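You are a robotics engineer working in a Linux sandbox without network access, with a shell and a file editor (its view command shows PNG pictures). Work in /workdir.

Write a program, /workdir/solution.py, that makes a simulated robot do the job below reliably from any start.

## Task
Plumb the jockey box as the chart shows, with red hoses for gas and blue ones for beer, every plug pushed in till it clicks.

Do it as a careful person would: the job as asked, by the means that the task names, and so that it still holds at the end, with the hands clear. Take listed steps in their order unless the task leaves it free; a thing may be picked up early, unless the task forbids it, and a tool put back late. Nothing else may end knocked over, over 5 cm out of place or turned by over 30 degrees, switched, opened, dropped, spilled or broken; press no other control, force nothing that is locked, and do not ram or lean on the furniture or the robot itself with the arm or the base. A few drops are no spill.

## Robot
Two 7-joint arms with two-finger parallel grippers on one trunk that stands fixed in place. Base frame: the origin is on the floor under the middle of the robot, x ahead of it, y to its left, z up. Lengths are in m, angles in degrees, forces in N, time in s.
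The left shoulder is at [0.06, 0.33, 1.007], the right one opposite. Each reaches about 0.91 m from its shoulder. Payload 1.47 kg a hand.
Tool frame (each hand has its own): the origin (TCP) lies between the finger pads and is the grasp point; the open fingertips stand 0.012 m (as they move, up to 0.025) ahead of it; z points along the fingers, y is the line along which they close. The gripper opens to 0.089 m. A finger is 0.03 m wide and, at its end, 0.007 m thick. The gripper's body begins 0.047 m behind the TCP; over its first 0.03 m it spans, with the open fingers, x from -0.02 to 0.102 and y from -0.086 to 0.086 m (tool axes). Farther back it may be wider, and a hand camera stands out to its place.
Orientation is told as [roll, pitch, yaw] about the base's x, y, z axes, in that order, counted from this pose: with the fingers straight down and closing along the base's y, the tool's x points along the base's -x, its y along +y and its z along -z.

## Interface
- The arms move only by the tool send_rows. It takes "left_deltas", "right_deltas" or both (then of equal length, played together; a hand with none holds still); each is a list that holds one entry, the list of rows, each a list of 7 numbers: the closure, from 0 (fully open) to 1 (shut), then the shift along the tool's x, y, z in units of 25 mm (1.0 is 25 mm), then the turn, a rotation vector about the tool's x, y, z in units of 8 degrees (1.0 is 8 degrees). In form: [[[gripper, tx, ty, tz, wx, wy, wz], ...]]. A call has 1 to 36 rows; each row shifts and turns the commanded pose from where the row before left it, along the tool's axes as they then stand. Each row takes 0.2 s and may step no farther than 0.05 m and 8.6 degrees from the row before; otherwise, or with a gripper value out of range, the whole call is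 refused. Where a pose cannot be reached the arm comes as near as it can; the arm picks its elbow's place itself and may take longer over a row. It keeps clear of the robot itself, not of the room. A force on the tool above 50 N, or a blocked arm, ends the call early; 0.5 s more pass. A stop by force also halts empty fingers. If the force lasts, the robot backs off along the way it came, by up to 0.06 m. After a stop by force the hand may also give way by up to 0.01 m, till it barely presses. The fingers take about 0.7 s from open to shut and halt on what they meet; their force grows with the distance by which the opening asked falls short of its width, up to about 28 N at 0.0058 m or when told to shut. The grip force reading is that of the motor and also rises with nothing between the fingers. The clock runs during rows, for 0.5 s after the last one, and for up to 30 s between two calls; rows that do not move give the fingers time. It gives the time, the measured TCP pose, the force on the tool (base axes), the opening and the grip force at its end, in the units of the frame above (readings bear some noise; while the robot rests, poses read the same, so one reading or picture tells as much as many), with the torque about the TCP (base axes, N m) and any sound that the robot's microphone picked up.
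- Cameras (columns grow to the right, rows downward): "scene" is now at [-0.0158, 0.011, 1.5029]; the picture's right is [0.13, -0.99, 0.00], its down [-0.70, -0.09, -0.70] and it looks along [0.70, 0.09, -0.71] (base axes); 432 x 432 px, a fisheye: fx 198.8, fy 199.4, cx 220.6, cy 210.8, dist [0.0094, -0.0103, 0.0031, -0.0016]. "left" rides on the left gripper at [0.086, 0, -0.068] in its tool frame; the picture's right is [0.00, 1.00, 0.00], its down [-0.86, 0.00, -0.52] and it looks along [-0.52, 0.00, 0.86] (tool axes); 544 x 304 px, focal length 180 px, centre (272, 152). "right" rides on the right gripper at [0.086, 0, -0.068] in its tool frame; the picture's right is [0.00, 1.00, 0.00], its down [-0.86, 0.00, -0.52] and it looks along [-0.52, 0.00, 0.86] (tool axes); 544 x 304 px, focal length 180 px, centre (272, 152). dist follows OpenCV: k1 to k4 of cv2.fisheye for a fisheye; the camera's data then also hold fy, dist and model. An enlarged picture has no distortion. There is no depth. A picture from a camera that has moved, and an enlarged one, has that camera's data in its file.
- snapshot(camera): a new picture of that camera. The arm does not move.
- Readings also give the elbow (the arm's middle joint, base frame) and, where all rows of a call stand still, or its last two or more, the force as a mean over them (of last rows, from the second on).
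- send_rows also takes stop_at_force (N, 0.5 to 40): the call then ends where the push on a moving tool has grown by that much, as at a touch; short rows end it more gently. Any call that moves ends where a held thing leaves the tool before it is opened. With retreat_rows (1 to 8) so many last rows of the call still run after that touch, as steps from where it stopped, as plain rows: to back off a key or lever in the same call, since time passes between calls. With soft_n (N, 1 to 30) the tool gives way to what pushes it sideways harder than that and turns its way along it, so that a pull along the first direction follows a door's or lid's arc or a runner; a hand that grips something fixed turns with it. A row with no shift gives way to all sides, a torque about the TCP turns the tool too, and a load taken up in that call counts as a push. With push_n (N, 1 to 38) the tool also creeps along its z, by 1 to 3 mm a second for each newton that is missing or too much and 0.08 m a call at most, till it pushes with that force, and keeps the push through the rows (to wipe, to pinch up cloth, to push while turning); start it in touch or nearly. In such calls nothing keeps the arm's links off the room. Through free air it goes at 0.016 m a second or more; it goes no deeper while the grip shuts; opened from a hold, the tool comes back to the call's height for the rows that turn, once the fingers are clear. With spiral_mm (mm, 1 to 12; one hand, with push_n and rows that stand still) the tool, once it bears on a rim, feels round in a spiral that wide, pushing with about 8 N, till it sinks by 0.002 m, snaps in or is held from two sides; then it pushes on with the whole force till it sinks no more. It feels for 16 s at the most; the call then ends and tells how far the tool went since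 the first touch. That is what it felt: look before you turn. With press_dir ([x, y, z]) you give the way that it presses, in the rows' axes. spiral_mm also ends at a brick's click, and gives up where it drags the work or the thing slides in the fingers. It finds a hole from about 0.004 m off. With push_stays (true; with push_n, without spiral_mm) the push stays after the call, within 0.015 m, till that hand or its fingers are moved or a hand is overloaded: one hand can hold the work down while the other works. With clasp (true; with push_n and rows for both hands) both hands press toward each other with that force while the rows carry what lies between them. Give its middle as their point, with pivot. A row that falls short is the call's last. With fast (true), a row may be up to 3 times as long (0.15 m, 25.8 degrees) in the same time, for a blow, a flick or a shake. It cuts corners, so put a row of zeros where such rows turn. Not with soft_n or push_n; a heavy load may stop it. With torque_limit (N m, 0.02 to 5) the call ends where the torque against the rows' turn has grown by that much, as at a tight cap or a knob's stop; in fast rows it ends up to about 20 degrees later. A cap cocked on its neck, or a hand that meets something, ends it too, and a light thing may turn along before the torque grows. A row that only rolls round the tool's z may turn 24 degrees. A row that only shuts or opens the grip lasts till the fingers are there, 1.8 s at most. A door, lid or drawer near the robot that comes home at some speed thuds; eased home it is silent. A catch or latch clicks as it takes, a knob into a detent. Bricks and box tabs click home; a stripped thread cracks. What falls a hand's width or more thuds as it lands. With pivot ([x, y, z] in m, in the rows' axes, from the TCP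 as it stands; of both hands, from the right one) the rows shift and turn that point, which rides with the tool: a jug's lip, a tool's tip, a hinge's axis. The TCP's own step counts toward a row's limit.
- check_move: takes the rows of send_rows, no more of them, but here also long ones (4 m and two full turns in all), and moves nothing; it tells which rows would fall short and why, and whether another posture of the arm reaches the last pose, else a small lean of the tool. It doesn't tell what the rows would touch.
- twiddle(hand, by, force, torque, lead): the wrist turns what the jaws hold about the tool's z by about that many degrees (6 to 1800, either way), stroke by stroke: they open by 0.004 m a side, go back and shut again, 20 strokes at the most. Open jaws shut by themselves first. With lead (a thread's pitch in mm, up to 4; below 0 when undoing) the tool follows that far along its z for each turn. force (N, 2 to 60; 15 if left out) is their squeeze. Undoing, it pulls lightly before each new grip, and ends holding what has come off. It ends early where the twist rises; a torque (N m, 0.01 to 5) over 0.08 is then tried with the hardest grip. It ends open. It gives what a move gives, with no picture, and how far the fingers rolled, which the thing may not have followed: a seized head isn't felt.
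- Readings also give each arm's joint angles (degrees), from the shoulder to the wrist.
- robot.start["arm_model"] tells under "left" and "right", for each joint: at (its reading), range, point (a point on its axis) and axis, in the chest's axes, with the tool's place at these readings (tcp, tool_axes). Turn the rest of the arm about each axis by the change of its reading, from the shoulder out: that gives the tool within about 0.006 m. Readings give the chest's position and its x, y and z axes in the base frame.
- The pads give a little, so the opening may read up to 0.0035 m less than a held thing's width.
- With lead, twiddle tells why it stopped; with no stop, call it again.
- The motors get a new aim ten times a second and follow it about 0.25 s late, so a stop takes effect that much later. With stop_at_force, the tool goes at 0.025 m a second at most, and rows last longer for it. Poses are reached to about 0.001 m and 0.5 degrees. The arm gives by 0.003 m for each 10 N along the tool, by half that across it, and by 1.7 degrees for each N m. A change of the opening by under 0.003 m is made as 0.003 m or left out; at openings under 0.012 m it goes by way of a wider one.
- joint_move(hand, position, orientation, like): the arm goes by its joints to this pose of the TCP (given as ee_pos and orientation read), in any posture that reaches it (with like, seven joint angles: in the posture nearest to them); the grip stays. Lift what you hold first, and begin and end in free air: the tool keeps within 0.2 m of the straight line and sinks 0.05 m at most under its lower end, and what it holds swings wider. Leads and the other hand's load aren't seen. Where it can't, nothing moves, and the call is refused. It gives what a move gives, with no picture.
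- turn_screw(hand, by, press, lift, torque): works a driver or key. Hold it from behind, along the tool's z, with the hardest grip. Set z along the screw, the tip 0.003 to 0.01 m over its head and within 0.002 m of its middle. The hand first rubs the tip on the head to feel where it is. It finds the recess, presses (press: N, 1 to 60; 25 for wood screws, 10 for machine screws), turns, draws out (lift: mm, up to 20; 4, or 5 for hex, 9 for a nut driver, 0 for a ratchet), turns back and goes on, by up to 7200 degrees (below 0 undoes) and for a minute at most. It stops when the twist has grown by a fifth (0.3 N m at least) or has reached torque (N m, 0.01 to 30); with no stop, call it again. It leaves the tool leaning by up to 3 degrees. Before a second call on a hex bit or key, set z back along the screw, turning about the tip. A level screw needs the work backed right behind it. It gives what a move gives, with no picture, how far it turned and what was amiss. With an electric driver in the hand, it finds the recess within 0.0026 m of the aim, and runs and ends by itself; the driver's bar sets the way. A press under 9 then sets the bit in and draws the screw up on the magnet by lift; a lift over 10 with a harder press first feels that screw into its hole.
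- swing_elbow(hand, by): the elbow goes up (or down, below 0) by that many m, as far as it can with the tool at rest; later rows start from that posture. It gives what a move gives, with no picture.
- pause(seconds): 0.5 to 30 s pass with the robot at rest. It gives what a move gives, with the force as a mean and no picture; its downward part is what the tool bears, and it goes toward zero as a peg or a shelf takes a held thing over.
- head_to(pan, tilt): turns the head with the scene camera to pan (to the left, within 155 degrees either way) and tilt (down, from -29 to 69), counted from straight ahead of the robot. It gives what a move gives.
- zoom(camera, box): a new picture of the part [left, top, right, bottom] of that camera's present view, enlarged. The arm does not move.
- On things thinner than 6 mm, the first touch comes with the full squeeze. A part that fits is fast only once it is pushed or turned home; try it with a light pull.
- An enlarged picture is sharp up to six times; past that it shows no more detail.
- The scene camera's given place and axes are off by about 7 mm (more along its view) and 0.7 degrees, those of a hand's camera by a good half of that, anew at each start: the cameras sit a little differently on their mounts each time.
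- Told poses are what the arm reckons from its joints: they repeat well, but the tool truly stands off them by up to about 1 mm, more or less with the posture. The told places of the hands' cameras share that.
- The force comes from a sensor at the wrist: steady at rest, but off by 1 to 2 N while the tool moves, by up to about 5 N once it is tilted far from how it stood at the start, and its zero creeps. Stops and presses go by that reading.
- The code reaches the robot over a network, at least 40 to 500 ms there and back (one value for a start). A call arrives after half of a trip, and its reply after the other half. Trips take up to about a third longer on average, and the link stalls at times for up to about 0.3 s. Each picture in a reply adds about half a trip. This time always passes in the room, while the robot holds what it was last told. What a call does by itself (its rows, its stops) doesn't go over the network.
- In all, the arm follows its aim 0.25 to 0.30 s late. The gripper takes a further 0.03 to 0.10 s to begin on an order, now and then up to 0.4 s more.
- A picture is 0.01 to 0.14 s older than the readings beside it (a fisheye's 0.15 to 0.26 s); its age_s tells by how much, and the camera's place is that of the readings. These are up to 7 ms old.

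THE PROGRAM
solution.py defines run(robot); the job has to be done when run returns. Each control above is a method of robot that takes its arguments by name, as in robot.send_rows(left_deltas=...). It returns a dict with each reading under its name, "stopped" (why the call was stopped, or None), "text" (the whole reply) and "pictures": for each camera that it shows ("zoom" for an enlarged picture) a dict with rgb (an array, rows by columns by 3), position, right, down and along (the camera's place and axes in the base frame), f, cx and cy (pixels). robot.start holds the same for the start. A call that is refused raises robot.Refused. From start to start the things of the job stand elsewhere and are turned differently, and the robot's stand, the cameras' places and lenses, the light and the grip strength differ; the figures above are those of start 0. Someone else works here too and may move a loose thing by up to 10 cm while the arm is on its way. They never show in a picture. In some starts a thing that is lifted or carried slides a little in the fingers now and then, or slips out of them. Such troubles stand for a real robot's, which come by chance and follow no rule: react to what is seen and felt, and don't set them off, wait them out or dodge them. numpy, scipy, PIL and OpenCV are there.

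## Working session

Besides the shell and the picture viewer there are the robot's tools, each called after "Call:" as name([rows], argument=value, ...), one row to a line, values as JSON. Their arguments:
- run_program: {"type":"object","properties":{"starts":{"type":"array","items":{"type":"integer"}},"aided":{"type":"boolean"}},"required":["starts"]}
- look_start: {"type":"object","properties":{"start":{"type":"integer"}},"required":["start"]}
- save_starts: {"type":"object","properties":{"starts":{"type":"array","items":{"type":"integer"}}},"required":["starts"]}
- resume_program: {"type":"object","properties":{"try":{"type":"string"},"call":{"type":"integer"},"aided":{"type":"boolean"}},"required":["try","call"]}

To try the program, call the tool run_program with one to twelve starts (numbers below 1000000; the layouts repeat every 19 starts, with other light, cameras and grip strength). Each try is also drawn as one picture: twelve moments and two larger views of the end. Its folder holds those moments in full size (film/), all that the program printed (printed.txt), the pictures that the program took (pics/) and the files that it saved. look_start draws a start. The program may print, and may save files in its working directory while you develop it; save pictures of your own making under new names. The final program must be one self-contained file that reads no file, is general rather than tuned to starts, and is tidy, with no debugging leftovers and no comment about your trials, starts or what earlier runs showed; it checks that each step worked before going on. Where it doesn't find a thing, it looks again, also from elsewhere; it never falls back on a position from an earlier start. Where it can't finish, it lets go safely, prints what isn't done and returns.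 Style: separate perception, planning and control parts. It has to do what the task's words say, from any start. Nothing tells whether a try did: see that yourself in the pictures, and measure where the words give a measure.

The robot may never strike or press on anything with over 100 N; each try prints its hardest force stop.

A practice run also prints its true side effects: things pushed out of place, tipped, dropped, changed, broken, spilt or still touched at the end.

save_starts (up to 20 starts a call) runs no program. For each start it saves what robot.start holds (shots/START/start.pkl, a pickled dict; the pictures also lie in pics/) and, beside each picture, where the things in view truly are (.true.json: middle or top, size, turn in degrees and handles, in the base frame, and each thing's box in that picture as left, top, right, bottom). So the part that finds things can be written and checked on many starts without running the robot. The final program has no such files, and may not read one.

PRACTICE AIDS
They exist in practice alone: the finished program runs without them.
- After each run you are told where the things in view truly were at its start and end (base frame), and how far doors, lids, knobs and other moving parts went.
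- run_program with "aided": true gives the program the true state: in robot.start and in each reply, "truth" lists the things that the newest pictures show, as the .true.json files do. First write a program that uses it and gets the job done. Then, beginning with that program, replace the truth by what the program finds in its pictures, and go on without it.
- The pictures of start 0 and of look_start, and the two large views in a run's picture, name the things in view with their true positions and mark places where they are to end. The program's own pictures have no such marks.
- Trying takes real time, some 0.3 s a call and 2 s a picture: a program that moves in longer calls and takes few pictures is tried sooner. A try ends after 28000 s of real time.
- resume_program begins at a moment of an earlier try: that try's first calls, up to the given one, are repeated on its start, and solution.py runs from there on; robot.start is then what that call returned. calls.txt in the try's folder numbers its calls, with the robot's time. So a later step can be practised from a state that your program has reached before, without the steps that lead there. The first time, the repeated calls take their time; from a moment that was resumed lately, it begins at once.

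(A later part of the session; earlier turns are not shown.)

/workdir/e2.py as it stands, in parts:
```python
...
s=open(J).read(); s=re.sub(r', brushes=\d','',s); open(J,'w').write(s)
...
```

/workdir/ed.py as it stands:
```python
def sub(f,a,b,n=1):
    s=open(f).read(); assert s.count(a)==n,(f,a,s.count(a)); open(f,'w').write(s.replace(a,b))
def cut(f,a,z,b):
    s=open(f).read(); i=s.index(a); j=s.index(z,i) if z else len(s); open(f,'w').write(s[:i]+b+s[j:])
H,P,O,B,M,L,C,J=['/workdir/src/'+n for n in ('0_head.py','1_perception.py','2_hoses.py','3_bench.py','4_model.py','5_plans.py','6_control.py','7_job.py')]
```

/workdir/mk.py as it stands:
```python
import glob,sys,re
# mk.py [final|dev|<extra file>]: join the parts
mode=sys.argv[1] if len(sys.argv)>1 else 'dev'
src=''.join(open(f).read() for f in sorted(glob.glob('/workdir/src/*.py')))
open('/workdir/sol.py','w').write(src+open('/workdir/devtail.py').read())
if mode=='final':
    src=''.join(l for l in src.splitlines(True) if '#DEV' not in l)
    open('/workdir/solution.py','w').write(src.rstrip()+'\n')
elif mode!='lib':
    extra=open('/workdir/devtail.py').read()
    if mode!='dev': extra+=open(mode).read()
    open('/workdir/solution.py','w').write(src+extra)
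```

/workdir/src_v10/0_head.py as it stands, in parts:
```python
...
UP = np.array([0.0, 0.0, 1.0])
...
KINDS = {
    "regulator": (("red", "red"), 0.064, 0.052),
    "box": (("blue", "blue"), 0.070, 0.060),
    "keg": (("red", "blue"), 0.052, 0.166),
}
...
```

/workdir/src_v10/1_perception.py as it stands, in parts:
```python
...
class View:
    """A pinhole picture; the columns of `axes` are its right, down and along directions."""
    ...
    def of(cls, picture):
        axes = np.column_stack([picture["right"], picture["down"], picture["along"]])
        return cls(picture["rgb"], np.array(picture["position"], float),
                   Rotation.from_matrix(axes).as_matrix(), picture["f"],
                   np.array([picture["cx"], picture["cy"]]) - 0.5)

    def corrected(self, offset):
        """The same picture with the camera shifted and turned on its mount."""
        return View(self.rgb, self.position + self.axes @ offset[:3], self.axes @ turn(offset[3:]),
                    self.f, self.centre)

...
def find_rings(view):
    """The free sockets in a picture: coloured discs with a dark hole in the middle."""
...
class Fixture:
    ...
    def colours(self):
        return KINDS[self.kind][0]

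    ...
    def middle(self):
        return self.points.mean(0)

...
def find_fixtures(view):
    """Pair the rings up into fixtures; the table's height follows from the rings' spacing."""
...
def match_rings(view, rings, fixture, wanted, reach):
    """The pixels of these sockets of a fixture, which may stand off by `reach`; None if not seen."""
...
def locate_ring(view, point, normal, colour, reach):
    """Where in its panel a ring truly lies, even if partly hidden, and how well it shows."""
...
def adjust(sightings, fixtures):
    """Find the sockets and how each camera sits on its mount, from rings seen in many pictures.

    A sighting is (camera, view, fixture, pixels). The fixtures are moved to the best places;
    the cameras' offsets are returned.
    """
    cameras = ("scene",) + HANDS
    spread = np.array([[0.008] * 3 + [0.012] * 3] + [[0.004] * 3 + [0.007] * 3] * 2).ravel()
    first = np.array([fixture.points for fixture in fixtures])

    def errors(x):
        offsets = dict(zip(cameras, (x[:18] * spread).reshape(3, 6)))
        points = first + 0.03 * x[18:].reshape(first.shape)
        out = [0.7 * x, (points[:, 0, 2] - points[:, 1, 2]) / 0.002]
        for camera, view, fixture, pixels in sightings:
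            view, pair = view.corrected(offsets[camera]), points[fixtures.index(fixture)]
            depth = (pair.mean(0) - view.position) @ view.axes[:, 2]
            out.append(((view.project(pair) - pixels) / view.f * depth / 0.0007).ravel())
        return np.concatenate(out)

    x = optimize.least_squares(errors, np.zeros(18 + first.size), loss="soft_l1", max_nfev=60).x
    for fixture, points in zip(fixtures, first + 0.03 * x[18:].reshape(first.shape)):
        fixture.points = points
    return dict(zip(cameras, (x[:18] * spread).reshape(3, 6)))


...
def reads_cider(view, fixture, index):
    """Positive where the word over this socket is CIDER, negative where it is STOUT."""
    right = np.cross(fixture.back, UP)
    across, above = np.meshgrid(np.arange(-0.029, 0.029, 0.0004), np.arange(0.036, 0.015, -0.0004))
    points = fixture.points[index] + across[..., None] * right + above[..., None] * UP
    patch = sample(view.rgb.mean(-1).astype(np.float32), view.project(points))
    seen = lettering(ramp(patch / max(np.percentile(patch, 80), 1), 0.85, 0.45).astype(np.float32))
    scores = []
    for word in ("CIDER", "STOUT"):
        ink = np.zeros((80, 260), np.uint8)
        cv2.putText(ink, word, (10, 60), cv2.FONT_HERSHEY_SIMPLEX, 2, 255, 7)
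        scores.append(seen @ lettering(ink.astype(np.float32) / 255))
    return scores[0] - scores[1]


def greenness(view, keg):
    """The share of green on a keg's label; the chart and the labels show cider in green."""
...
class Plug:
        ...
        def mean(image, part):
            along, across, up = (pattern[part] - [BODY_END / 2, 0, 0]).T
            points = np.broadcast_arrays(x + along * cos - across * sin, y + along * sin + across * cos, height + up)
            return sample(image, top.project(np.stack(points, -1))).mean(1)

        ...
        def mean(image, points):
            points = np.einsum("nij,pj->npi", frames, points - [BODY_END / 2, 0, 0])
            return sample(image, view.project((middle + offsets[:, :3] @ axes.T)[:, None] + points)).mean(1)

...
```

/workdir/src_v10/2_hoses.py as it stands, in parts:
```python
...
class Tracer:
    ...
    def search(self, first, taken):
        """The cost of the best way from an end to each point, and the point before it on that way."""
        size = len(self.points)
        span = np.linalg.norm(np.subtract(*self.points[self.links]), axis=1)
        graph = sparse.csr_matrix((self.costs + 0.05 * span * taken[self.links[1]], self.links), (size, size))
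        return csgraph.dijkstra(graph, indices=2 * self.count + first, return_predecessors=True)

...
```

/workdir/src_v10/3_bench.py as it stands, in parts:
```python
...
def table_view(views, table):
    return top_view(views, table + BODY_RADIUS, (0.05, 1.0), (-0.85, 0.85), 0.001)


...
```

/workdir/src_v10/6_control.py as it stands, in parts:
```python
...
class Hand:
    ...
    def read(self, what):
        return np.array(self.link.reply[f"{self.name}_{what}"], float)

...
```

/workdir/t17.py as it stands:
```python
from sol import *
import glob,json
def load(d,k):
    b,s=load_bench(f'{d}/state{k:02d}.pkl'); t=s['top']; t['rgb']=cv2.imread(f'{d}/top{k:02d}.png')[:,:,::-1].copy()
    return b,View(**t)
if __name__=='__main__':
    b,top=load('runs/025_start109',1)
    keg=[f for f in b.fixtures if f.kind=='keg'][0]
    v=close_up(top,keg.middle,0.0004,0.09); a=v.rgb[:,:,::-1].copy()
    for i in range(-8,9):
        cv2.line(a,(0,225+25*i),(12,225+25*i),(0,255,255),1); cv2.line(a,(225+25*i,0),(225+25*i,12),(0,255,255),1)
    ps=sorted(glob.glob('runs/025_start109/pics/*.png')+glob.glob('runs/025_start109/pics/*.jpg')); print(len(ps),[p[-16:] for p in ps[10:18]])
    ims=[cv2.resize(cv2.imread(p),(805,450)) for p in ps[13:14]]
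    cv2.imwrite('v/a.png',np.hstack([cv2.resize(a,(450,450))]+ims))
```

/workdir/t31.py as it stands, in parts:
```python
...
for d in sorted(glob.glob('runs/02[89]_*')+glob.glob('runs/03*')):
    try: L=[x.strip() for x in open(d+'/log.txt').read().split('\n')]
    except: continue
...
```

```bash
cd /workdir; cat > /tmp/e.py <<'EOF'
import sys; sys.path.insert(0,'/workdir')
from ed import *
sub(P,'''    first = np.array([fixture.points for fixture in fixtures])

    def errors(x):''','''    first = np.array([fixture.points for fixture in fixtures])
    spacings, heights = np.transpose([KINDS[fixture.kind][1:] for fixture in fixtures])

    def errors(x):''')
sub(P,'''        out = [0.7 * x, (points[:, 0, 2] - points[:, 1, 2]) / 0.002]
''','''        across, tables = points[:, 0] - points[:, 1], points[:, :, 2].mean(1) - heights
        out = [0.7 * x, across[:, 2] / 0.002, (np.linalg.norm(across, axis=1) - spacings) / 0.0003, (tables - tables.mean()) / 0.002]
''')
sub(P,'''    points = fixture.points[index] + across[..., None] * right + above[..., None] * UP
''','''    ring = locate_ring(view, fixture.points[index], fixture.inward, fixture.colours[index], 0.014)[0]
    points = ring + across[..., None] * right + above[..., None] * UP
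''')
EOF
python /tmp/e.py; python mk.py lib; cat > t39.py <<'EOF'
from t17 import *
import sys,re,multiprocessing as mp
def one(d):
    log=open(d+'/log.txt').read(); who=eval(re.search(r'^table \S+ (.*)$',log,re.M)[1]); old=re.search(r"^   box \(.*?\) (.*)$",log,re.M)[1]
    vs=[]
    for j in sorted(glob.glob(d+'/pics/*_zoom.json'))[:10+len(who)]:
        p=json.load(open(j)); p['rgb']=cv2.imread(j[:-4]+'png')[:,:,::-1].copy(); vs.append(View.of(p))
    tiles=[v for v in vs if v.position[2]>1.4]; hv=[v for v in vs if v.position[2]<1.4]
    if len(tiles)!=10: return d+' skip'
    fx,t=find_fixtures(table_view(tiles,0.74)); S=[]
    for tile in tiles:
        r=find_rings(tile); S+=[('scene',tile,f,match_rings(tile,r,f,[0,1],0.012)) for f in fx]
    for (h,k,_),v in zip(who,hv):
        side=1 if h=='l' else -1; f=max((f for f in fx if f.kind[:3]==k),key=lambda f:side*f.middle[1])
        S.append(('left' if h=='l' else 'right',v,f,match_rings(v,find_rings(v),f,[0,1],0.06)))
    S=[s for s in S if s[3] is not None]; m=adjust(S,fx); t=np.median([f.middle[2]-KINDS[f.kind][2] for f in fx])
    top=table_view([x.corrected(m['scene']) for x in tiles],t); out=f'{d[-3:]} L{int(d.split("start")[1])%19:2d} t{t*1000:.1f} '
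    for f in fx:
        if f.kind!='keg':
            views=[top]+[v.corrected(m[c]) for c,v,g,_ in S if g is f and c!='scene']
            out+=f'{f.kind[:3]} {(f.middle*1000).round(1).tolist()} '+' '.join(f'{reads_cider(v,f,0):.2f}/{reads_cider(v,f,1):.2f}' for v in views).replace('0.','.')+' | '
    g=sorted((f.middle[1],greenness(top,f)) for f in fx if f.kind=='keg')
    return out+f'g {g[0][1]:.2f} {g[1][1]:.2f}'
with mp.Pool(2) as p:
    for l in sorted(p.map(one,sorted(glob.glob('runs/03[6-9]_*'))),key=lambda l:l[4:8]): print(l)
EOF
time python t39.py
```

```text
209 L 0 t740.3 reg [704.1, 245.1, 791.8] -.42/.85 -.27/.91 -.86/.91 | box [689.5, 15.2, 800.3] -.82/.84 -.83/.91 | g 0.71 0.00
172 L 1 t742.1 reg [550.9, 254.6, 791.7] -.44/.86 -.90/.90 -.87/.89 | box [557.7, 6.3, 801.9] -.84/.87 -.86/.87 -.86/.87 | g 0.54 0.00
191 L 1 t740.9 reg [551.2, 254.4, 792.4] -.61/.83 -.88/.90 -.91/.89 | box [558.4, 7.2, 801.1] -.76/.93 -.28/.88 -.85/.91 | g 0.62 0.00
210 L 1 t740.2 reg [550.0, 254.7, 791.7] -.78/.84 -.48/.90 -.85/.89 | box [559.0, 6.4, 799.5] -.76/.87 -.82/.87 -.89/.92 | g 0.60 0.00
192 L 2 t740.4 reg [596.9, 89.8, 792.3] -.76/.87 -.30/.91 -.84/.15 | box [567.1, -128.7, 800.6] -.52/.80 -.81/.89 | g 0.52 0.00
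211 L 2 t740.8 reg [597.7, 90.8, 792.9] -.83/.88 -.33/.93 -.84/.14 | box [568.7, -128.1, 800.6] -.79/.84 -.86/.90 | g 0.50 0.00
174 L 3 t740.3 reg [602.5, 151.1, 791.9] -.83/.90 -.86/.89 -.85/.91 | box [610.6, -76.3, 799.7] -.88/.85 -.87/.93 -.87/.92 | g 0.61 0.00
193 L 3 t740.4 reg [600.6, 149.1, 792.3] -.75/.90 -.89/.91 -.86/.92 | box [608.5, -76.5, 800.1] -.64/.86 -.87/.88 -.87/.92 | g 0.63 0.00
212 L 3 t740.0 reg [603.2, 149.4, 791.1] -.76/.86 -.78/.93 -.90/.89 | box [609.9, -77.1, 799.8] -.74/.89 -.87/.89 -.89/.89 | g 0.54 0.00
213 L 4 t740.1 reg [487.5, 42.5, 791.6] -.55/.85 -.38/.89 -.78/.88 | box [490.8, -193.6, 799.8] -.72/.86 -.89/.89 | g 0.53 0.00
195 L 5 t740.5 reg [604.9, 158.6, 792.3] -.87/.91 -.88/.93 -.90/.88 | box [569.5, -79.6, 800.6] -.86/.88 -.89/.94 | g 0.54 0.00
214 L 5 t740.0 reg [603.1, 157.4, 791.8] -.86/.88 -.84/.93 -.91/.91 | box [568.2, -80.5, 800.4] -.88/.87 -.89/.92 | g 0.60 0.00
233 L 5 t739.7 reg [605.5, 157.8, 790.4] -.82/.87 -.87/.91 -.88/.90 | box [569.9, -81.7, 799.9] -.78/.90 -.89/.92 | g 0.44 0.00
252 L 5 t740.8 reg [603.9, 156.2, 791.6] -.90/.86 -.92/.92 -.86/.89 | box [567.7, -81.9, 801.1] -.87/.88 -.88/.92 | g 0.53 0.00
177 L 6 t740.5 reg [601.6, 155.5, 792.5] -.66/.88 -.88/.91 -.89/.90 | box [623.7, -93.4, 800.5] -.78/.82 -.85/.85 -.89/.92 | g 0.50 0.00
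196 L 6 t740.3 reg [601.5, 154.8, 792.1] -.45/.90 -.37/.91 -.85/.90 | box [622.6, -93.6, 800.5] -.79/.87 -.78/.87 -.84/.92 | g 0.56 0.00
215 L 6 t740.2 reg [601.5, 157.8, 791.7] -.29/.90 -.86/.93 -.90/.87 | box [624.3, -91.8, 799.9] -.18/.88 -.74/.85 -.88/.89 | g 0.62 0.00
234 L 6 t740.5 reg [601.8, 156.2, 792.4] -.81/.84 -.82/.93 -.88/.93 | box [625.0, -92.9, 799.5] -.84/.88 -.86/.89 -.86/.88 | g 0.66 0.00
197 L 7 t740.5 reg [630.0, 207.5, 792.3] -.83/.84 -.86/.93 -.89/.88 | box [627.7, -41.3, 800.3] -.83/.84 -.79/.88 -.85/.91 | g 0.72 0.00
216 L 7 t740.7 reg [628.4, 209.2, 791.3] -.56/.83 -.85/.92 -.90/.90 | box [628.1, -38.8, 800.9] -.22/.89 -.85/.89 -.89/.91 | g 0.67 0.00
217 L 8 t741.0 reg [469.2, 148.7, 793.0] -.81/.86 -.89/.89 -.87/.88 | box [512.7, -80.1, 801.9] -.22/.89 -.87/.88 -.89/.91 | g 0.52 0.00
180 L 9 t740.5 reg [522.7, 108.9, 792.5] -.86/.88 -.87/.92 -.90/.88 | box [483.4, -126.0, 800.4] -.83/.90 -.70/.89 -.84/.91 | g 0.62 0.00
218 L 9 t740.3 reg [522.8, 107.7, 792.7] -.71/.87 -.88/.90 -.90/.91 | box [483.3, -127.4, 799.5] -.68/.88 -.88/.92 | g 0.52 0.00
181 L10 t739.6 reg [497.9, 50.1, 791.1] -.50/.82 -.87/.93 -.88/.91 | box [496.4, -195.7, 799.5] -.82/.92 -.90/.89 -.88/.89 | g 0.39 0.00
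219 L10 t740.5 reg [496.8, 49.1, 792.2] -.28/.85 -.82/.91 -.90/.90 | box [497.1, -195.0, 800.6] -.81/.83 -.84/.89 -.89/.90 | g 0.51 0.00
238 L10 t739.9 reg [497.5, 47.6, 791.8] -.66/.81 -.86/.91 -.90/.91 | box [494.8, -198.7, 799.9] -.46/.81 -.86/.91 -.90/.89 | g 0.44 0.00
182 L11 t741.1 reg [498.7, 153.3, 793.3] -.81/.89 -.87/.93 -.89/.89 | box [503.4, -75.5, 799.8] -.85/.92 -.89/.89 -.91/.91 | g 0.56 0.00
201 L11 t740.0 reg [498.5, 153.4, 791.8] -.64/.82 -.31/.91 -.85/.90 | box [502.1, -75.4, 799.6] -.69/.88 -.71/.82 -.84/.91 | g 0.48 0.00
220 L11 t739.6 reg [498.8, 153.5, 791.3] -.86/.88 -.74/.90 -.88/.90 | box [502.6, -75.3, 799.2] -.84/.89 -.88/.87 -.90/.89 | g 0.40 0.00
239 L11 t739.8 reg [497.8, 151.2, 791.0] -.27/.84 -.56/.92 -.86/.89 | box [500.1, -77.1, 799.6] -.27/.89 -.89/.91 -.90/.88 | g 0.45 0.00
221 L12 t741.0 reg [645.5, 199.5, 791.6] -.46/.87 -.80/.91 -.86/.90 | box [661.4, -34.4, 800.7] -.32/.86 -.86/.92 -.86/.90 | g 0.73 0.00
203 L13 t740.2 reg [497.3, 44.4, 791.6] -.78/.87 -.37/.91 -.82/.90 | box [508.8, -176.4, 800.3] -.31/.80 -.87/.89 -.88/.91 | g 0.57 0.00
222 L13 t739.8 reg [497.3, 44.5, 791.7] -.78/.87 -.87/.92 -.89/.90 | box [508.4, -177.5, 799.7] -.85/.88 -.90/.89 -.87/.93 | g 0.51 0.00
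204 L14 t739.7 reg [532.4, 209.2, 791.2] -.45/.87 -.27/.89 -.85/.91 | box [537.1, -40.0, 799.4] -.73/.84 -.72/.86 -.88/.92 | g 0.62 0.00
223 L14 t741.5 reg [533.2, 211.3, 793.1] -.30/.86 -.86/.92 -.87/.92 | box [539.6, -39.1, 800.2] -.87/.88 -.24/.85 -.83/.91 | g 0.71 0.00
186 L15 t740.2 reg [526.6, 57.2, 792.0] -.68/.82 -.91/.92 -.89/.93 | box [512.2, -179.3, 800.4] -.75/.89 -.89/.92 | g 0.49 0.00
205 L15 t740.2 reg [527.7, 55.8, 791.6] -.81/.88 -.88/.89 -.86/.89 | box [512.1, -181.5, 800.2] -.87/.90 -.85/.90 | g 0.47 0.00
224 L15 t740.3 reg [529.0, 56.5, 792.0] -.28/.82 -.88/.90 -.88/.91 | box [514.2, -181.4, 800.3] -.85/.85 -.88/.91 | g 0.51 0.00
206 L16 t740.1 reg [629.6, 196.6, 791.8] -.80/.89 -.85/.91 -.88/.92 | box [635.8, -44.9, 800.4] -.86/.86 -.87/.88 -.90/.91 | g 0.48 0.00
225 L16 t739.4 reg [629.6, 197.6, 790.6] -.87/.79 -.43/.87 -.85/.91 | box [636.6, -44.7, 799.6] -.87/.88 -.89/.90 -.88/.91 | g 0.46 0.00
207 L17 t739.9 reg [557.3, 207.9, 791.6] -.86/.87 -.82/.92 -.88/.94 | box [549.6, -41.6, 799.6] -.33/.89 -.82/.89 -.88/.92 | g 0.61 0.00
226 L17 t740.0 reg [553.8, 206.9, 791.5] -.74/.84 -.85/.92 -.89/.87 | box [547.9, -41.7, 799.6] -.72/.89 -.90/.89 -.89/.89 | g 0.53 0.00
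189 L18 t740.4 reg [493.0, 244.1, 792.0] -.78/.88 -.29/.92 -.86/.92 | box [534.3, 12.9, 800.0] -.83/.84 -.83/.89 -.85/.90 | g 0.75 0.00
227 L18 t740.6 reg [494.2, 242.3, 792.8] -.65/.87 -.88/.93 -.85/.91 | box [534.8, 12.3, 800.5] -.86/.84 -.68/.88 -.86/.91 | g 0.62 0.00
real	0m39.709s
user	1m15.585s
sys	0m0.980s
```

```bash
cd /workdir && wc -l src/*.py && cat src/7_job.py
```

```text
    95 src/0_head.py
   402 src/1_perception.py
   329 src/2_hoses.py
    81 src/3_bench.py
   211 src/4_model.py
   784 src/5_plans.py
   199 src/6_control.py
   407 src/7_job.py
  2508 total


# ======================================================================================
# The job
# ======================================================================================

USUAL_TABLE = 0.74
MOST_ROUNDS = 60
WIDE_OPENING = 0.08
# A pull on a finished hose with more than this many newtons could rock its keg.
GENTLE = 6
START_GAP = 0.005
PUSHES = np.r_[13:25:2, 25:31:0.6]
PULLS = -np.minimum(4 + np.arange(24), 14)
# How far the hand turns, in radians, for each newton metre that bends a plug in its socket.
BENDING_GIVE = 0.05
SEARCH = 0.001 * np.array([(0, 0), (0, 1.8), (0, -1.8), (2, 0), (-2, 0), (0, 3.6), (0, -3.6),
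                           (2, 2.5), (-2, 2.5), (2, -2.5), (-2, -2.5)])
ROCKING = np.radians([(0, 0.5, 0), (0, 0, 0.3), (0, -0.5, 0), (0, 0, -0.3)])


class Job:
    def __init__(self, robot):
        self.link, self.head, self.bench = Link(robot), Head(robot), None
        self.hands = {name: Hand(self.link, name) for name in HANDS}

    # ---- Getting to know the bench ----

    def find_bench(self):
        """Look from one angle after another till all the fixtures show; give the pictures in which they do."""
        for _ in Head.ANGLES:
            self.head.take_next_angle()
            tiles = self.head.raw_views()
            fixtures, table = find_fixtures(table_view(tiles, USUAL_TABLE))
            if sorted(fixture.kind for fixture in fixtures) == ["box", "keg", "keg", "regulator"]:
                self.bench = Bench(table, fixtures)
                return tiles
        raise Trouble("the two kegs, the regulator and the box were not all found")

    def look_round(self):
        """Measure the sockets and the cameras' mounts, and read which drink each socket is for."""
        tiles, sightings = self.find_bench(), []
        bench, fixtures = self.bench, self.bench.fixtures
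        for tile in tiles:
            rings = find_rings(tile)
            sightings += [("scene", tile, fixture, match_rings(tile, rings, fixture, [0, 1], 0.012)) for fixture in fixtures]
        for hand in self.hands.values():
            sightings += self.tour(hand)
        mounts = adjust([sighting for sighting in sightings if sighting[3] is not None], fixtures)
        self.head.mount = mounts["scene"]
        for name, hand in self.hands.items():
            hand.mount = mounts[name]
        bench.table = float(np.median([fixture.middle[2] - KINDS[fixture.kind][2] for fixture in fixtures]))
        top = table_view([tile.corrected(self.head.mount) for tile in tiles], bench.table)
        bench.colour, bench.outline = find_table(top, bench.table, fixtures)
        for keg, drink in zip(sorted(bench.kegs, key=lambda keg: greenness(top, keg)), DRINKS):
            keg.drinks = (drink, drink)
        for fixture in fixtures:
            if fixture.kind != "keg":
                fixture.drinks = DRINKS if reads_cider(top, fixture, 1) > reads_cider(top, fixture, 0) else DRINKS[::-1]
        bench.sockets = [Socket(fixture, index) for fixture in fixtures for index in (0, 1)]
        note_bench(self, sightings, mounts)  #DEV

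    def tour(self, hand):
        """Show a hand's camera the nearest keg and panel from several sides."""
        sightings, side = [], SIDE[hand.name]
        keg, panel = (max((fixture for fixture in self.bench.fixtures if (fixture.kind == "keg") == is_keg),
                          key=lambda fixture: side * fixture.middle[1]) for is_keg in (True, False))
        stops = [(keg, pose_at(keg.middle + [-0.02, 0, 0.15], side * np.radians(yaw), np.radians(pitch)))
                 for yaw, pitch in ((190, 13), (100, 18), (95, 75), (135, 75))]
        for yaw, rise in ((45, 0.15), (0, 0.09)):
            yaw = bearing(panel.back) + side * np.radians(yaw)
            stops.append((panel, pose_at(panel.middle - 0.2 * heading(yaw) + rise * UP, yaw, -0.2)))
        for fixture, pose in stops:
            ways = ([pose], [aloft(pose, hand.name, self.bench), pose])
            way = next((way for way in ways if way_is_clear([hand.pose] + way, self.bench, 0.04) and hand.reaches(way)), None)
            if way is not None:
                hand.go(*way)
                view = hand.raw_view(fixture.points, 0.07)
                sightings.append((hand.name, view, fixture, match_rings(view, find_rings(view), fixture, [0, 1], 0.06)))
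        self.withdraw(hand)
        return sightings

    def look_over(self):
        top = table_view(self.head.views(), self.bench.table)
        follow_fixtures(top, self.bench)
        survey = survey_table(top, self.bench)
        note_survey(self, top, survey)  #DEV
        return survey

    def choose(self, plans):
        """The first of these plans that the arms can follow."""
        for plan in plans:
            ways = [(errand.grasp.hand, errand.waypoints) for errand in plan]
            ways += [(errand.tipping.hand, errand.tipping.waypoints) for errand in plan if errand.tipping]
            if all(self.hands[name].reaches(way) for name, way in ways):
                return plan
        return None

    # ---- Getting away ----

    def shed(self, hand, pull):
        """Get rid of a hose that has caught on the hand and pulls it this way: give way, point the camera
        along the pull so that the hose slides off it, and draw back."""
        hand.move(moved(hand.here, 0.04 * pull), stop_at_force=10)
        pose = hand.here
        yaw = min((bearing(-pull) + 2 * np.pi * turns for turns in (-1, 0, 1)), key=lambda yaw: abs(yaw - pose[3]) + 9 * (not can_face(yaw, hand.name)))
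        pose = pose_at(np.r_[pose[:2], max(pose[2], self.bench.table + 0.12)], yaw, -0.7)
        way = [pose, moved(pose, 0.08 * heading(yaw) + 0.03 * UP)]
        if way_is_clear([hand.here] + way, self.bench):
            hand.move(*way, stop_at_force=10)

    def withdraw(self, hand):
        """Feel the way up and over to the waiting place."""
        park, rest = park_pose(hand.name), hand.force
        for _ in range(5):
            top = aloft(hand.pose, hand.name, self.bench)
            ways = ([top, park], [top, np.r_[park[:3], top[3:]]], [np.r_[top[:3], hand.pose[3:]]])
            if hand.move(*next((way for way in ways if hand.reaches(way)), ways[-1]), stop_at_force=8) or not self.link.touched:
                break
            note("HOOKED", (hand.force - rest).round(1)); note_scene(self)  #DEV
            self.shed(hand, unit(hand.force - rest))
        hand.settle_in_park()

    def leave(self, hand, opening):
        """Let go, back off along the fingers and go to wait."""
        if not hand.is_parked:
            hand.jaws(opening)
            hand.move(moved(hand.here, -0.08 * hand.tool[1][:, 2]), stop_at_force=8)
            self.withdraw(hand)

    # ---- Taking hold ----

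    def sight(self, hand, grasp):
        """Look at a plug or hose from close by and say at which pose to take it."""
        point, yaw = grasp.pose[:3], grasp.pose[3]
        view = hand.view([point], 0.045)
        if grasp.plug:
            plug = plug_near(view, point, bearing(grasp.plug.axis), grasp.colour, self.bench)
            found = plug and (plug.at(HOLD_DISTANCE), yaw + wrap(bearing(plug.axis) - bearing(grasp.plug.axis)))
        else:
            found = hose_near(view, point, yaw, grasp.colour)
        note_sight(view, grasp, found)  #DEV
        if found:
            return pose_at(*found, *grasp.pose[4:])
        if self.bench.missed(grasp.pose):
            return grasp.pose
        raise Trouble(f"the {grasp.colour} hose does not show where it was seen")

    def on_table(self, hand, pose):
        """The pose at which the fingertips, as they stand, would touch the table astride this grasp."""
        return moved(pose, (self.bench.table + fingertip_drop(pose, hand.read("width")) - pose[2]) * rising(pose))

    def touch_table(self, hand, pose):
        """Lower the hand, which is nearly there, till the fingertips just touch the table."""
        low, rest = self.on_table(hand, pose), hand.force[2]
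        for _ in range(9):
            hand.nudge(np.r_[0.5 * (low[:2] - hand.point[:2]), -0.001])
            if hand.force[2] - rest > 1.3:
                break
        note("   touch", round((hand.point[2] - low[2]) * 1000, 1), ((hand.point - low[:3])[:2] * 1000).round(1))  #DEV
        if abs(hand.point[2] - low[2]) > 0.004:
            raise Trouble("the fingertips did not come down on the table")
        hand.nudge((0.0005 + 0.0003 * (hand.force[2] - rest)) * UP)

    def take(self, hand, grasp):
        hand.jaws(grasp.opening)
        hand.go(grasp.approach[0])
        hand.go(*grasp.approach[1:], stop_at_force=8)
        pose = self.sight(hand, grasp)
        low = self.on_table(hand, pose)
        hand.go(moved(low, 0.024 * rising(pose)), stop_at_force=8)
        if not hand.move(moved(low, 0.0035 * rising(pose)), step=0.003, stop_at_force=4):
            hand.go(moved(low, 0.022 * rising(pose)))
            hand.jaws(2 * (BODY_RADIUS if grasp.plug else HOSE_RADIUS) + 0.004)
            hand.go(moved(low, 0.0035 * rising(pose)), step=0.003, stop_at_force=4)
        self.touch_table(hand, pose)
        if abs(pose[5]) > 0.2:
            hand.jaws(2 * BODY_RADIUS + 0.003)
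            self.touch_table(hand, pose)
        hand.jaws(0)
        if not (hand.holds_plug if grasp.plug else hand.holds_hose):
            raise Trouble("the fingers did not close on the plug or hose alone")
        return Grip.at(pose, hand.point[2] - self.bench.table)

    # ---- Plugging in ----

    def line_up(self, hand, socket, grip):
        """Look at the plug in the fingers and at its socket; give the pose with the tip before the hole."""
        if not hand.holds_plug:
            raise Trouble("the plug has slipped out of the fingers")
        inward = socket.fixture.inward
        view = hand.view([hand.point, socket.point], 0.025)
        axes = hand.tool[1] @ FINGERS_DOWN @ turn([0, grip.lean, 0])
        shift, tilt, plug_fit = find_held_plug(view, socket.colour, hand.point + axes @ grip.middle, axes)
        point, ring_fit = locate_ring(view, socket.point, inward, socket.colour, 0.014)
        note("   ring", round(ring_fit, 2), ((point - socket.point) * 1000).round(1), "plug", round(plug_fit, 2), (shift * 1000).round(1), np.degrees(tilt).round(1))  #DEV
        note_held(hand, "standoff", grip, view)  #DEV
        if ring_fit < 0.4:
            raise Trouble(f"{socket} is not where it was seen")
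        grip = grip.slipped(shift + [0, 0, 0.0005], tilt)
        start = moved(grip.pose_before(socket, hand.pose, START_GAP), point - socket.point)
        if plug_fit < 0.12 or not way_is_clear([start, moved(start, (START_GAP + STEM_END) * inward)], self.bench, -0.002):
            raise Trouble("the plug has slipped in the fingers")
        return start

    def ease_along(self, hand, socket, aim, rest, pushes):
        """Push a plug along its socket with these forces in turn, and yield its depth after each.

        The hand gives way to what pushes the plug sideways or bends it, and rocks it, so that it cannot wedge.
        """
        inward, frame, trim = socket.fixture.inward, plug_axes(aim, socket), np.zeros(3)
        for count, push in enumerate(pushes):
            (force, torque), (tcp, axes) = hand.load - rest, hand.tool
            lever = tcp - hand.point + HOLD_DISTANCE * inward - 0.008 * inward
            trim = np.clip(trim + BENDING_GIVE * (torque + np.cross(lever, force)) @ frame * [0, 1, 1], -0.09, 0.09)
            rocking = ROCKING[count % 4] * np.clip(count - 3, 0, 5)
            twist = 0.8 * rotvec_of(turn(frame @ (trim + rocking)) @ tool_of(aim)[1] @ axes.T)
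            advance = np.clip(0.0007 * (push + force @ inward), -0.003, 0.003)
            hand.nudge(advance * inward + 0.0003 * (force - inward * (force @ inward)) + np.cross(twist, lever), twist)
            note("      bend", ((torque + np.cross(lever, force)) @ frame).round(2), np.degrees(trim).round(1))  #DEV
            yield (hand.point - aim[:3]) @ inward - START_GAP

    def press_in(self, hand, socket, aim, rest):
        """Push on till the plug clicks home or will not go farther; False if it has not moved at all."""
        clicks, depths = self.link.clicks, []
        for depth in self.ease_along(hand, socket, aim, rest, PUSHES):
            depths.append(depth)
            socket.filled, progress = self.link.clicks > clicks, depth - depths[0]
            if socket.filled or progress > STEM_END + 0.003 or (len(depths) > 6 and progress < 0.001):
                break
        note("   pressed", len(depths) - 1, socket.filled, round(depth * 1000, 1), (hand.force - rest[0]).round(1))  #DEV
        hand.nudge(0.0004 * (hand.force - rest[0]))
        return progress >= 0.001

    def draw_out(self, hand, socket, aim, rest):
        """Work a plug that has not clicked out of its socket; False if it sticks."""
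        return any(depth < 0.004 for depth in self.ease_along(hand, socket, aim, rest, PULLS))

    def feel_in(self, hand, socket, start, rest):
        """Feel for the hole round the place where it was seen and press the plug in; unless it clicks, draw it out again."""
        inward, face = socket.fixture.inward, 0.0
        for left, up in SEARCH:
            aim = moved(start, plug_axes(start, socket) @ [0, left, up])
            hand.go(moved(aim, -0.007 * inward), step=0.005, stop_at_force=8)
            hand.move(aim, step=0.004, stop_at_force=6)
            hand.move(moved(aim, (START_GAP + face + 0.008) * inward), step=0.0016, stop_at_force=9)
            depth = (hand.point - aim[:3]) @ inward - START_GAP
            note("   mouth", left, up, round(depth * 1000, 1))  #DEV
            in_hole = hand.holds_plug and depth > face + 0.0025 and self.press_in(hand, socket, aim, rest)
            for _ in range(3):
                if in_hole and not socket.filled and not self.draw_out(hand, socket, aim, rest):
                    self.press_in(hand, socket, aim, rest)
                else:
                    break
            if socket.filled:
                return
            hand.move(moved(aim, -0.003 * inward), step=0.004, stop_at_force=15)
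            if in_hole or not hand.holds_plug:
                return
            face = depth

    def push_home(self, hand, socket, grip):
        standoff, rest = hand.pose, hand.load
        for _ in range(4):
            self.feel_in(hand, socket, self.line_up(hand, socket, grip), rest)
            if socket.filled:
                return
            hand.go(standoff, step=0.005, stop_at_force=15)
        raise Trouble(f"no click at {socket}")

    # ---- Carrying ----

    def go_back(self, hands, ways):
        """Lead the hands back along these ways from where they have come to."""
        nearest = int(np.argmin(hands[0].distances(np.array(ways[0]))))
        return move_together(hands, [way[nearest::-1] for way in ways], stop_at_force=10)

    def set_down(self, hand):
        low = np.r_[hand.pose[:2], self.bench.table + fingertip_drop(hand.pose, 0) + 0.002, hand.pose[3:]]
        hand.move(low, step=0.004, stop_at_force=4)

    def put_back(self, errands):
        """Lay a hose back to where it lay."""
        hands = [self.hands[errand.grasp.hand] for errand in errands]
        if hands:
            self.go_back(hands, [[moved(errand.grasp.pose, 0.015 * rising(errand.grasp.pose))] + errand.lift for errand in errands])
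        for hand in hands:
            self.set_down(hand)

    def put_aside(self, errand, anchor, survey):
        """Lay down the free end of a hose that is plugged in at `anchor`."""
        hand = self.hands[errand.grasp.hand]
        way = next((way for way in ways_aside(errand.grasp, hand.pose, anchor, survey, self.bench) if hand.reaches(way)), None)
        if way:
            hand.move(*way, stop_at_force=10)
        self.set_down(hand)

    def deliver(self, hand, errand, grip):
        try:
            hand.go(*errand.carry, stop_at_force=10 if errand.socket or errand.tipping else GENTLE)
            if errand.socket:
                self.push_home(hand, errand.socket, grip)
            else:
                self.set_down(hand)
        except Trouble:
            self.bench.misses.append(errand.carry[-1])
            self.go_back([hand], [errand.lift[-1:] + errand.carry])
            raise

    @contextmanager
    def tipped(self, tipping):
        """Hold a keg tipped back for a while, if the errand asks for that."""
        if tipping is None:
            yield
            return
        hand = self.hands[tipping.hand]
        hand.jaws(WIDE_OPENING)
        hand.go(tipping.approach[0])
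        hand.go(*tipping.approach[1:], step=0.01, stop_at_force=8)
        hand.jaws(0)
        try:
            if abs(hand.read("width") - KEG_BLOCK_DEPTH) > 0.006:
                raise Trouble("the fingers did not close on the keg's top")
            hand.go(*tipping.back, step=0.005, stop_at_force=35)
            note_scene(self)  #DEV
            yield
            tipping.keg.points = tipping.upright
        finally:
            self.go_back([hand], [tipping.arc])
            self.leave(hand, WIDE_OPENING)

    def carry_out(self, plan, survey):
        hands, grips, under_way = [self.hands[errand.grasp.hand] for errand in plan], [], []
        note_plan(plan)  #DEV
        try:
            for hand, busy in zip(hands, plan):
                grips.append(self.take(hand, busy.grasp))
            under_way = list(plan)
            if not move_together(hands, [errand.lift for errand in plan], stop_at_force=GENTLE):
                raise Trouble("the hose could not be lifted")
            note_scene(self)  #DEV
            for hand, busy, grip in zip(hands, plan, grips):
                with self.tipped(busy.tipping):
                    self.deliver(hand, busy, grip)
                note_scene(self)  #DEV
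                under_way.remove(busy)
                self.leave(hand, busy.grasp.opening)
        except Trouble as trouble:
            print(f"{trouble}; trying again")
            note("TROUBLE", trouble)  #DEV
            note_scene(self)  #DEV
            self.bench.misses.append(busy.grasp.pose)
            holding = [errand for errand in under_way if self.hands[errand.grasp.hand].read("width") > 0.002]
            self.bench.snags += bool(holding)
            if holding and plan[0].socket and plan[0].socket.filled:
                self.put_aside(holding[0], plan[0].socket, survey)
            else:
                self.put_back(holding)
            for hand, errand in zip(hands, plan):
                self.leave(hand, errand.grasp.opening)

    # ---- The whole job ----

    def let_go(self):
        for hand in self.hands.values():
            with suppress(Trouble):
                self.leave(hand, max(hand.read("width"), PLUG_OPENINGS[0]))

    def plumb(self):
        """Look, plan and act, again and again, till every socket has its plug."""
        planner, plan, blanks = Planner(self.bench), None, 0
        for _ in range(MOST_ROUNDS):
            if all(socket.filled for socket in self.bench.sockets) or blanks > len(Head.ANGLES):
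                break
            survey = self.look_over()
            plan = self.choose(planner.plans(survey, plan))
            blanks = 0 if plan else blanks + 1
            if plan is None:
                note("NOPLAN")  #DEV
                self.bench.misses.clear()
                self.head.take_next_angle()
                continue
            with suppress(Trouble):
                self.carry_out(plan, survey)
            self.let_go()
        self.look_over()  #DEV

    def work(self):
        for hand in self.hands.values():
            hand.settle_in_park()
        self.look_round()
        self.plumb()
        left_over = [str(socket) for socket in self.bench.sockets if not socket.filled]
        if left_over:
            raise Trouble("no plug is in " + ", ".join(left_over))


def run(robot):
    job = Job(robot)
    try:
        job.work()
        print("All four hoses are plugged in, each plug with a click.")
    except Trouble as trouble:
        if job.bench:
            job.let_go()
        print(f"The jockey box is not fully plumbed: {trouble}.")
```

```bash
cd /workdir && cat src/3_bench.py && cat mk.py ed.py
```

```text
@dataclass
class Bench:
    """The table, what stands on it, the poses at which a step has come to nothing, and how often a hose has held a hand back."""
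    table: float
    fixtures: list
    colour: np.ndarray = None
    outline: np.ndarray = None
    sockets: list = field(default_factory=list)
    misses: list = field(default_factory=list)
    snags: int = 0

    @property
    def kegs(self):
        return [fixture for fixture in self.fixtures if fixture.kind == "keg"]

    def inside(self, points):
        """How far these points lie within the table's edge."""
        normals = unit(np.roll(self.outline, -1, 0) - self.outline)[:, ::-1] * [-1, 1]
        normals *= np.sign(np.sum((self.outline.mean(0) - self.outline) * normals, 1))[:, None]
        return np.min(np.sum((np.asarray(points)[..., None, :2] - self.outline) * normals, -1), -1)

    def lean_of(self, keg):
        """The angle by which a keg is tipped, going by how high its top is."""
        return max(keg.middle[2] - self.table - KINDS["keg"][2], 0) / KEG_RADIUS

    def missed(self, pose):
        """How often a step at about this pose has come to nothing."""
        return sum(np.linalg.norm(miss[:3] - pose[:3]) < 0.012 and abs(miss[3] - pose[3]) < 0.4 and abs(miss[5] - pose[5]) < 0.25
                   for miss in self.misses)

    def keg_socket(self, socket):
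        """The socket that the chart joins to this one of the regulator or the box."""
        return next(other for other in self.sockets
                    if other.on_keg and (other.colour, other.drink) == (socket.colour, socket.drink))


def table_view(views, table):
    return top_view(views, table + BODY_RADIUS, (0.05, 1.0), (-0.85, 0.85), 0.001)


def follow_fixtures(top, bench):
    """Set the fixtures to where their free sockets show now, if they have been moved."""
    rings = find_rings(top)
    for fixture in bench.fixtures:
        free = [socket.index for socket in bench.sockets if socket.fixture is fixture and not socket.filled]
        others = top.project([socket.point for socket in bench.sockets if socket.fixture is not fixture or socket.filled])
        strays = [ring for ring in rings if np.linalg.norm(others - ring.pixel, axis=1).min() > 20]
        pixels = match_rings(top, strays, fixture, free, 0.13) if free else None
        if pixels is not None:
            shifts = top.at_height(pixels, fixture.middle[2]) - fixture.points[free]
            note("   follow", fixture.kind, (shifts[:, :2] * 1000).round(1).tolist()) if np.abs(shifts).max() > 0.002 else 0  #DEV
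            if np.linalg.norm(shifts, axis=1).max() > 0.005:
                fixture.points = fixture.points + shifts


def close_up(view, point, step, half=0.06):
    """A top view of what lies round a point at its height, from a hand's camera."""
    return top_view([view], point[2], (point[0] - half, point[0] + half), (point[1] - half, point[1] + half), step)


def plug_near(view, point, yaw, colour, bench):
    """The plug that lies about here, in a picture from close by; None if there is none."""
    plugs = find_plugs(close_up(view, point, 0.0005), point[2] - BODY_RADIUS, colour, bench.colour)
    return next((plug for plug in plugs if plug.score > 0.65 and plug.axis @ heading(yaw) > 0.9
                 and np.linalg.norm(plug.at(HOLD_DISTANCE) - point) < 0.015), None)


def hose_near(view, point, yaw, colour):
    """The point and the bearing of the hose that runs about here, in a picture from close by."""
    top = close_up(view, point, 0.001)
    level = colour_map(top.rgb, colour)
    if level.max() <= 0.5:
        return None
    pixels, angles = centre_lines(top.rgb, level)
    points, turns = top.at_height(pixels, point[2]), wrap(2 * (-angles - np.pi / 2 - yaw)) / 2
    misfits = np.linalg.norm(points - point, axis=1) / 0.015 + np.abs(turns) / 0.8
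    if not len(points) or misfits.min() > 1.3:
        return None
    near = (np.linalg.norm(points - points[misfits.argmin()], axis=1) < 0.007) & (np.abs(turns - turns[misfits.argmin()]) < 0.3)
    return points[near].mean(0), yaw + turns[near].mean()
import glob,sys,re
# mk.py [final|dev|<extra file>]: join the parts
mode=sys.argv[1] if len(sys.argv)>1 else 'dev'
src=''.join(open(f).read() for f in sorted(glob.glob('/workdir/src/*.py')))
open('/workdir/sol.py','w').write(src+open('/workdir/devtail.py').read())
if mode=='final':
    src=''.join(l for l in src.splitlines(True) if '#DEV' not in l)
    open('/workdir/solution.py','w').write(src.rstrip()+'\n')
elif mode!='lib':
    extra=open('/workdir/devtail.py').read()
    if mode!='dev': extra+=open(mode).read()
    open('/workdir/solution.py','w').write(src+extra)
def sub(f,a,b,n=1):
    s=open(f).read(); assert s.count(a)==n,(f,a,s.count(a)); open(f,'w').write(s.replace(a,b))
def cut(f,a,z,b):
    s=open(f).read(); i=s.index(a); j=s.index(z,i) if z else len(s); open(f,'w').write(s[:i]+b+s[j:])
H,P,O,B,M,L,C,J=['/workdir/src/'+n for n in ('0_head.py','1_perception.py','2_hoses.py','3_bench.py','4_model.py','5_plans.py','6_control.py','7_job.py')]
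```

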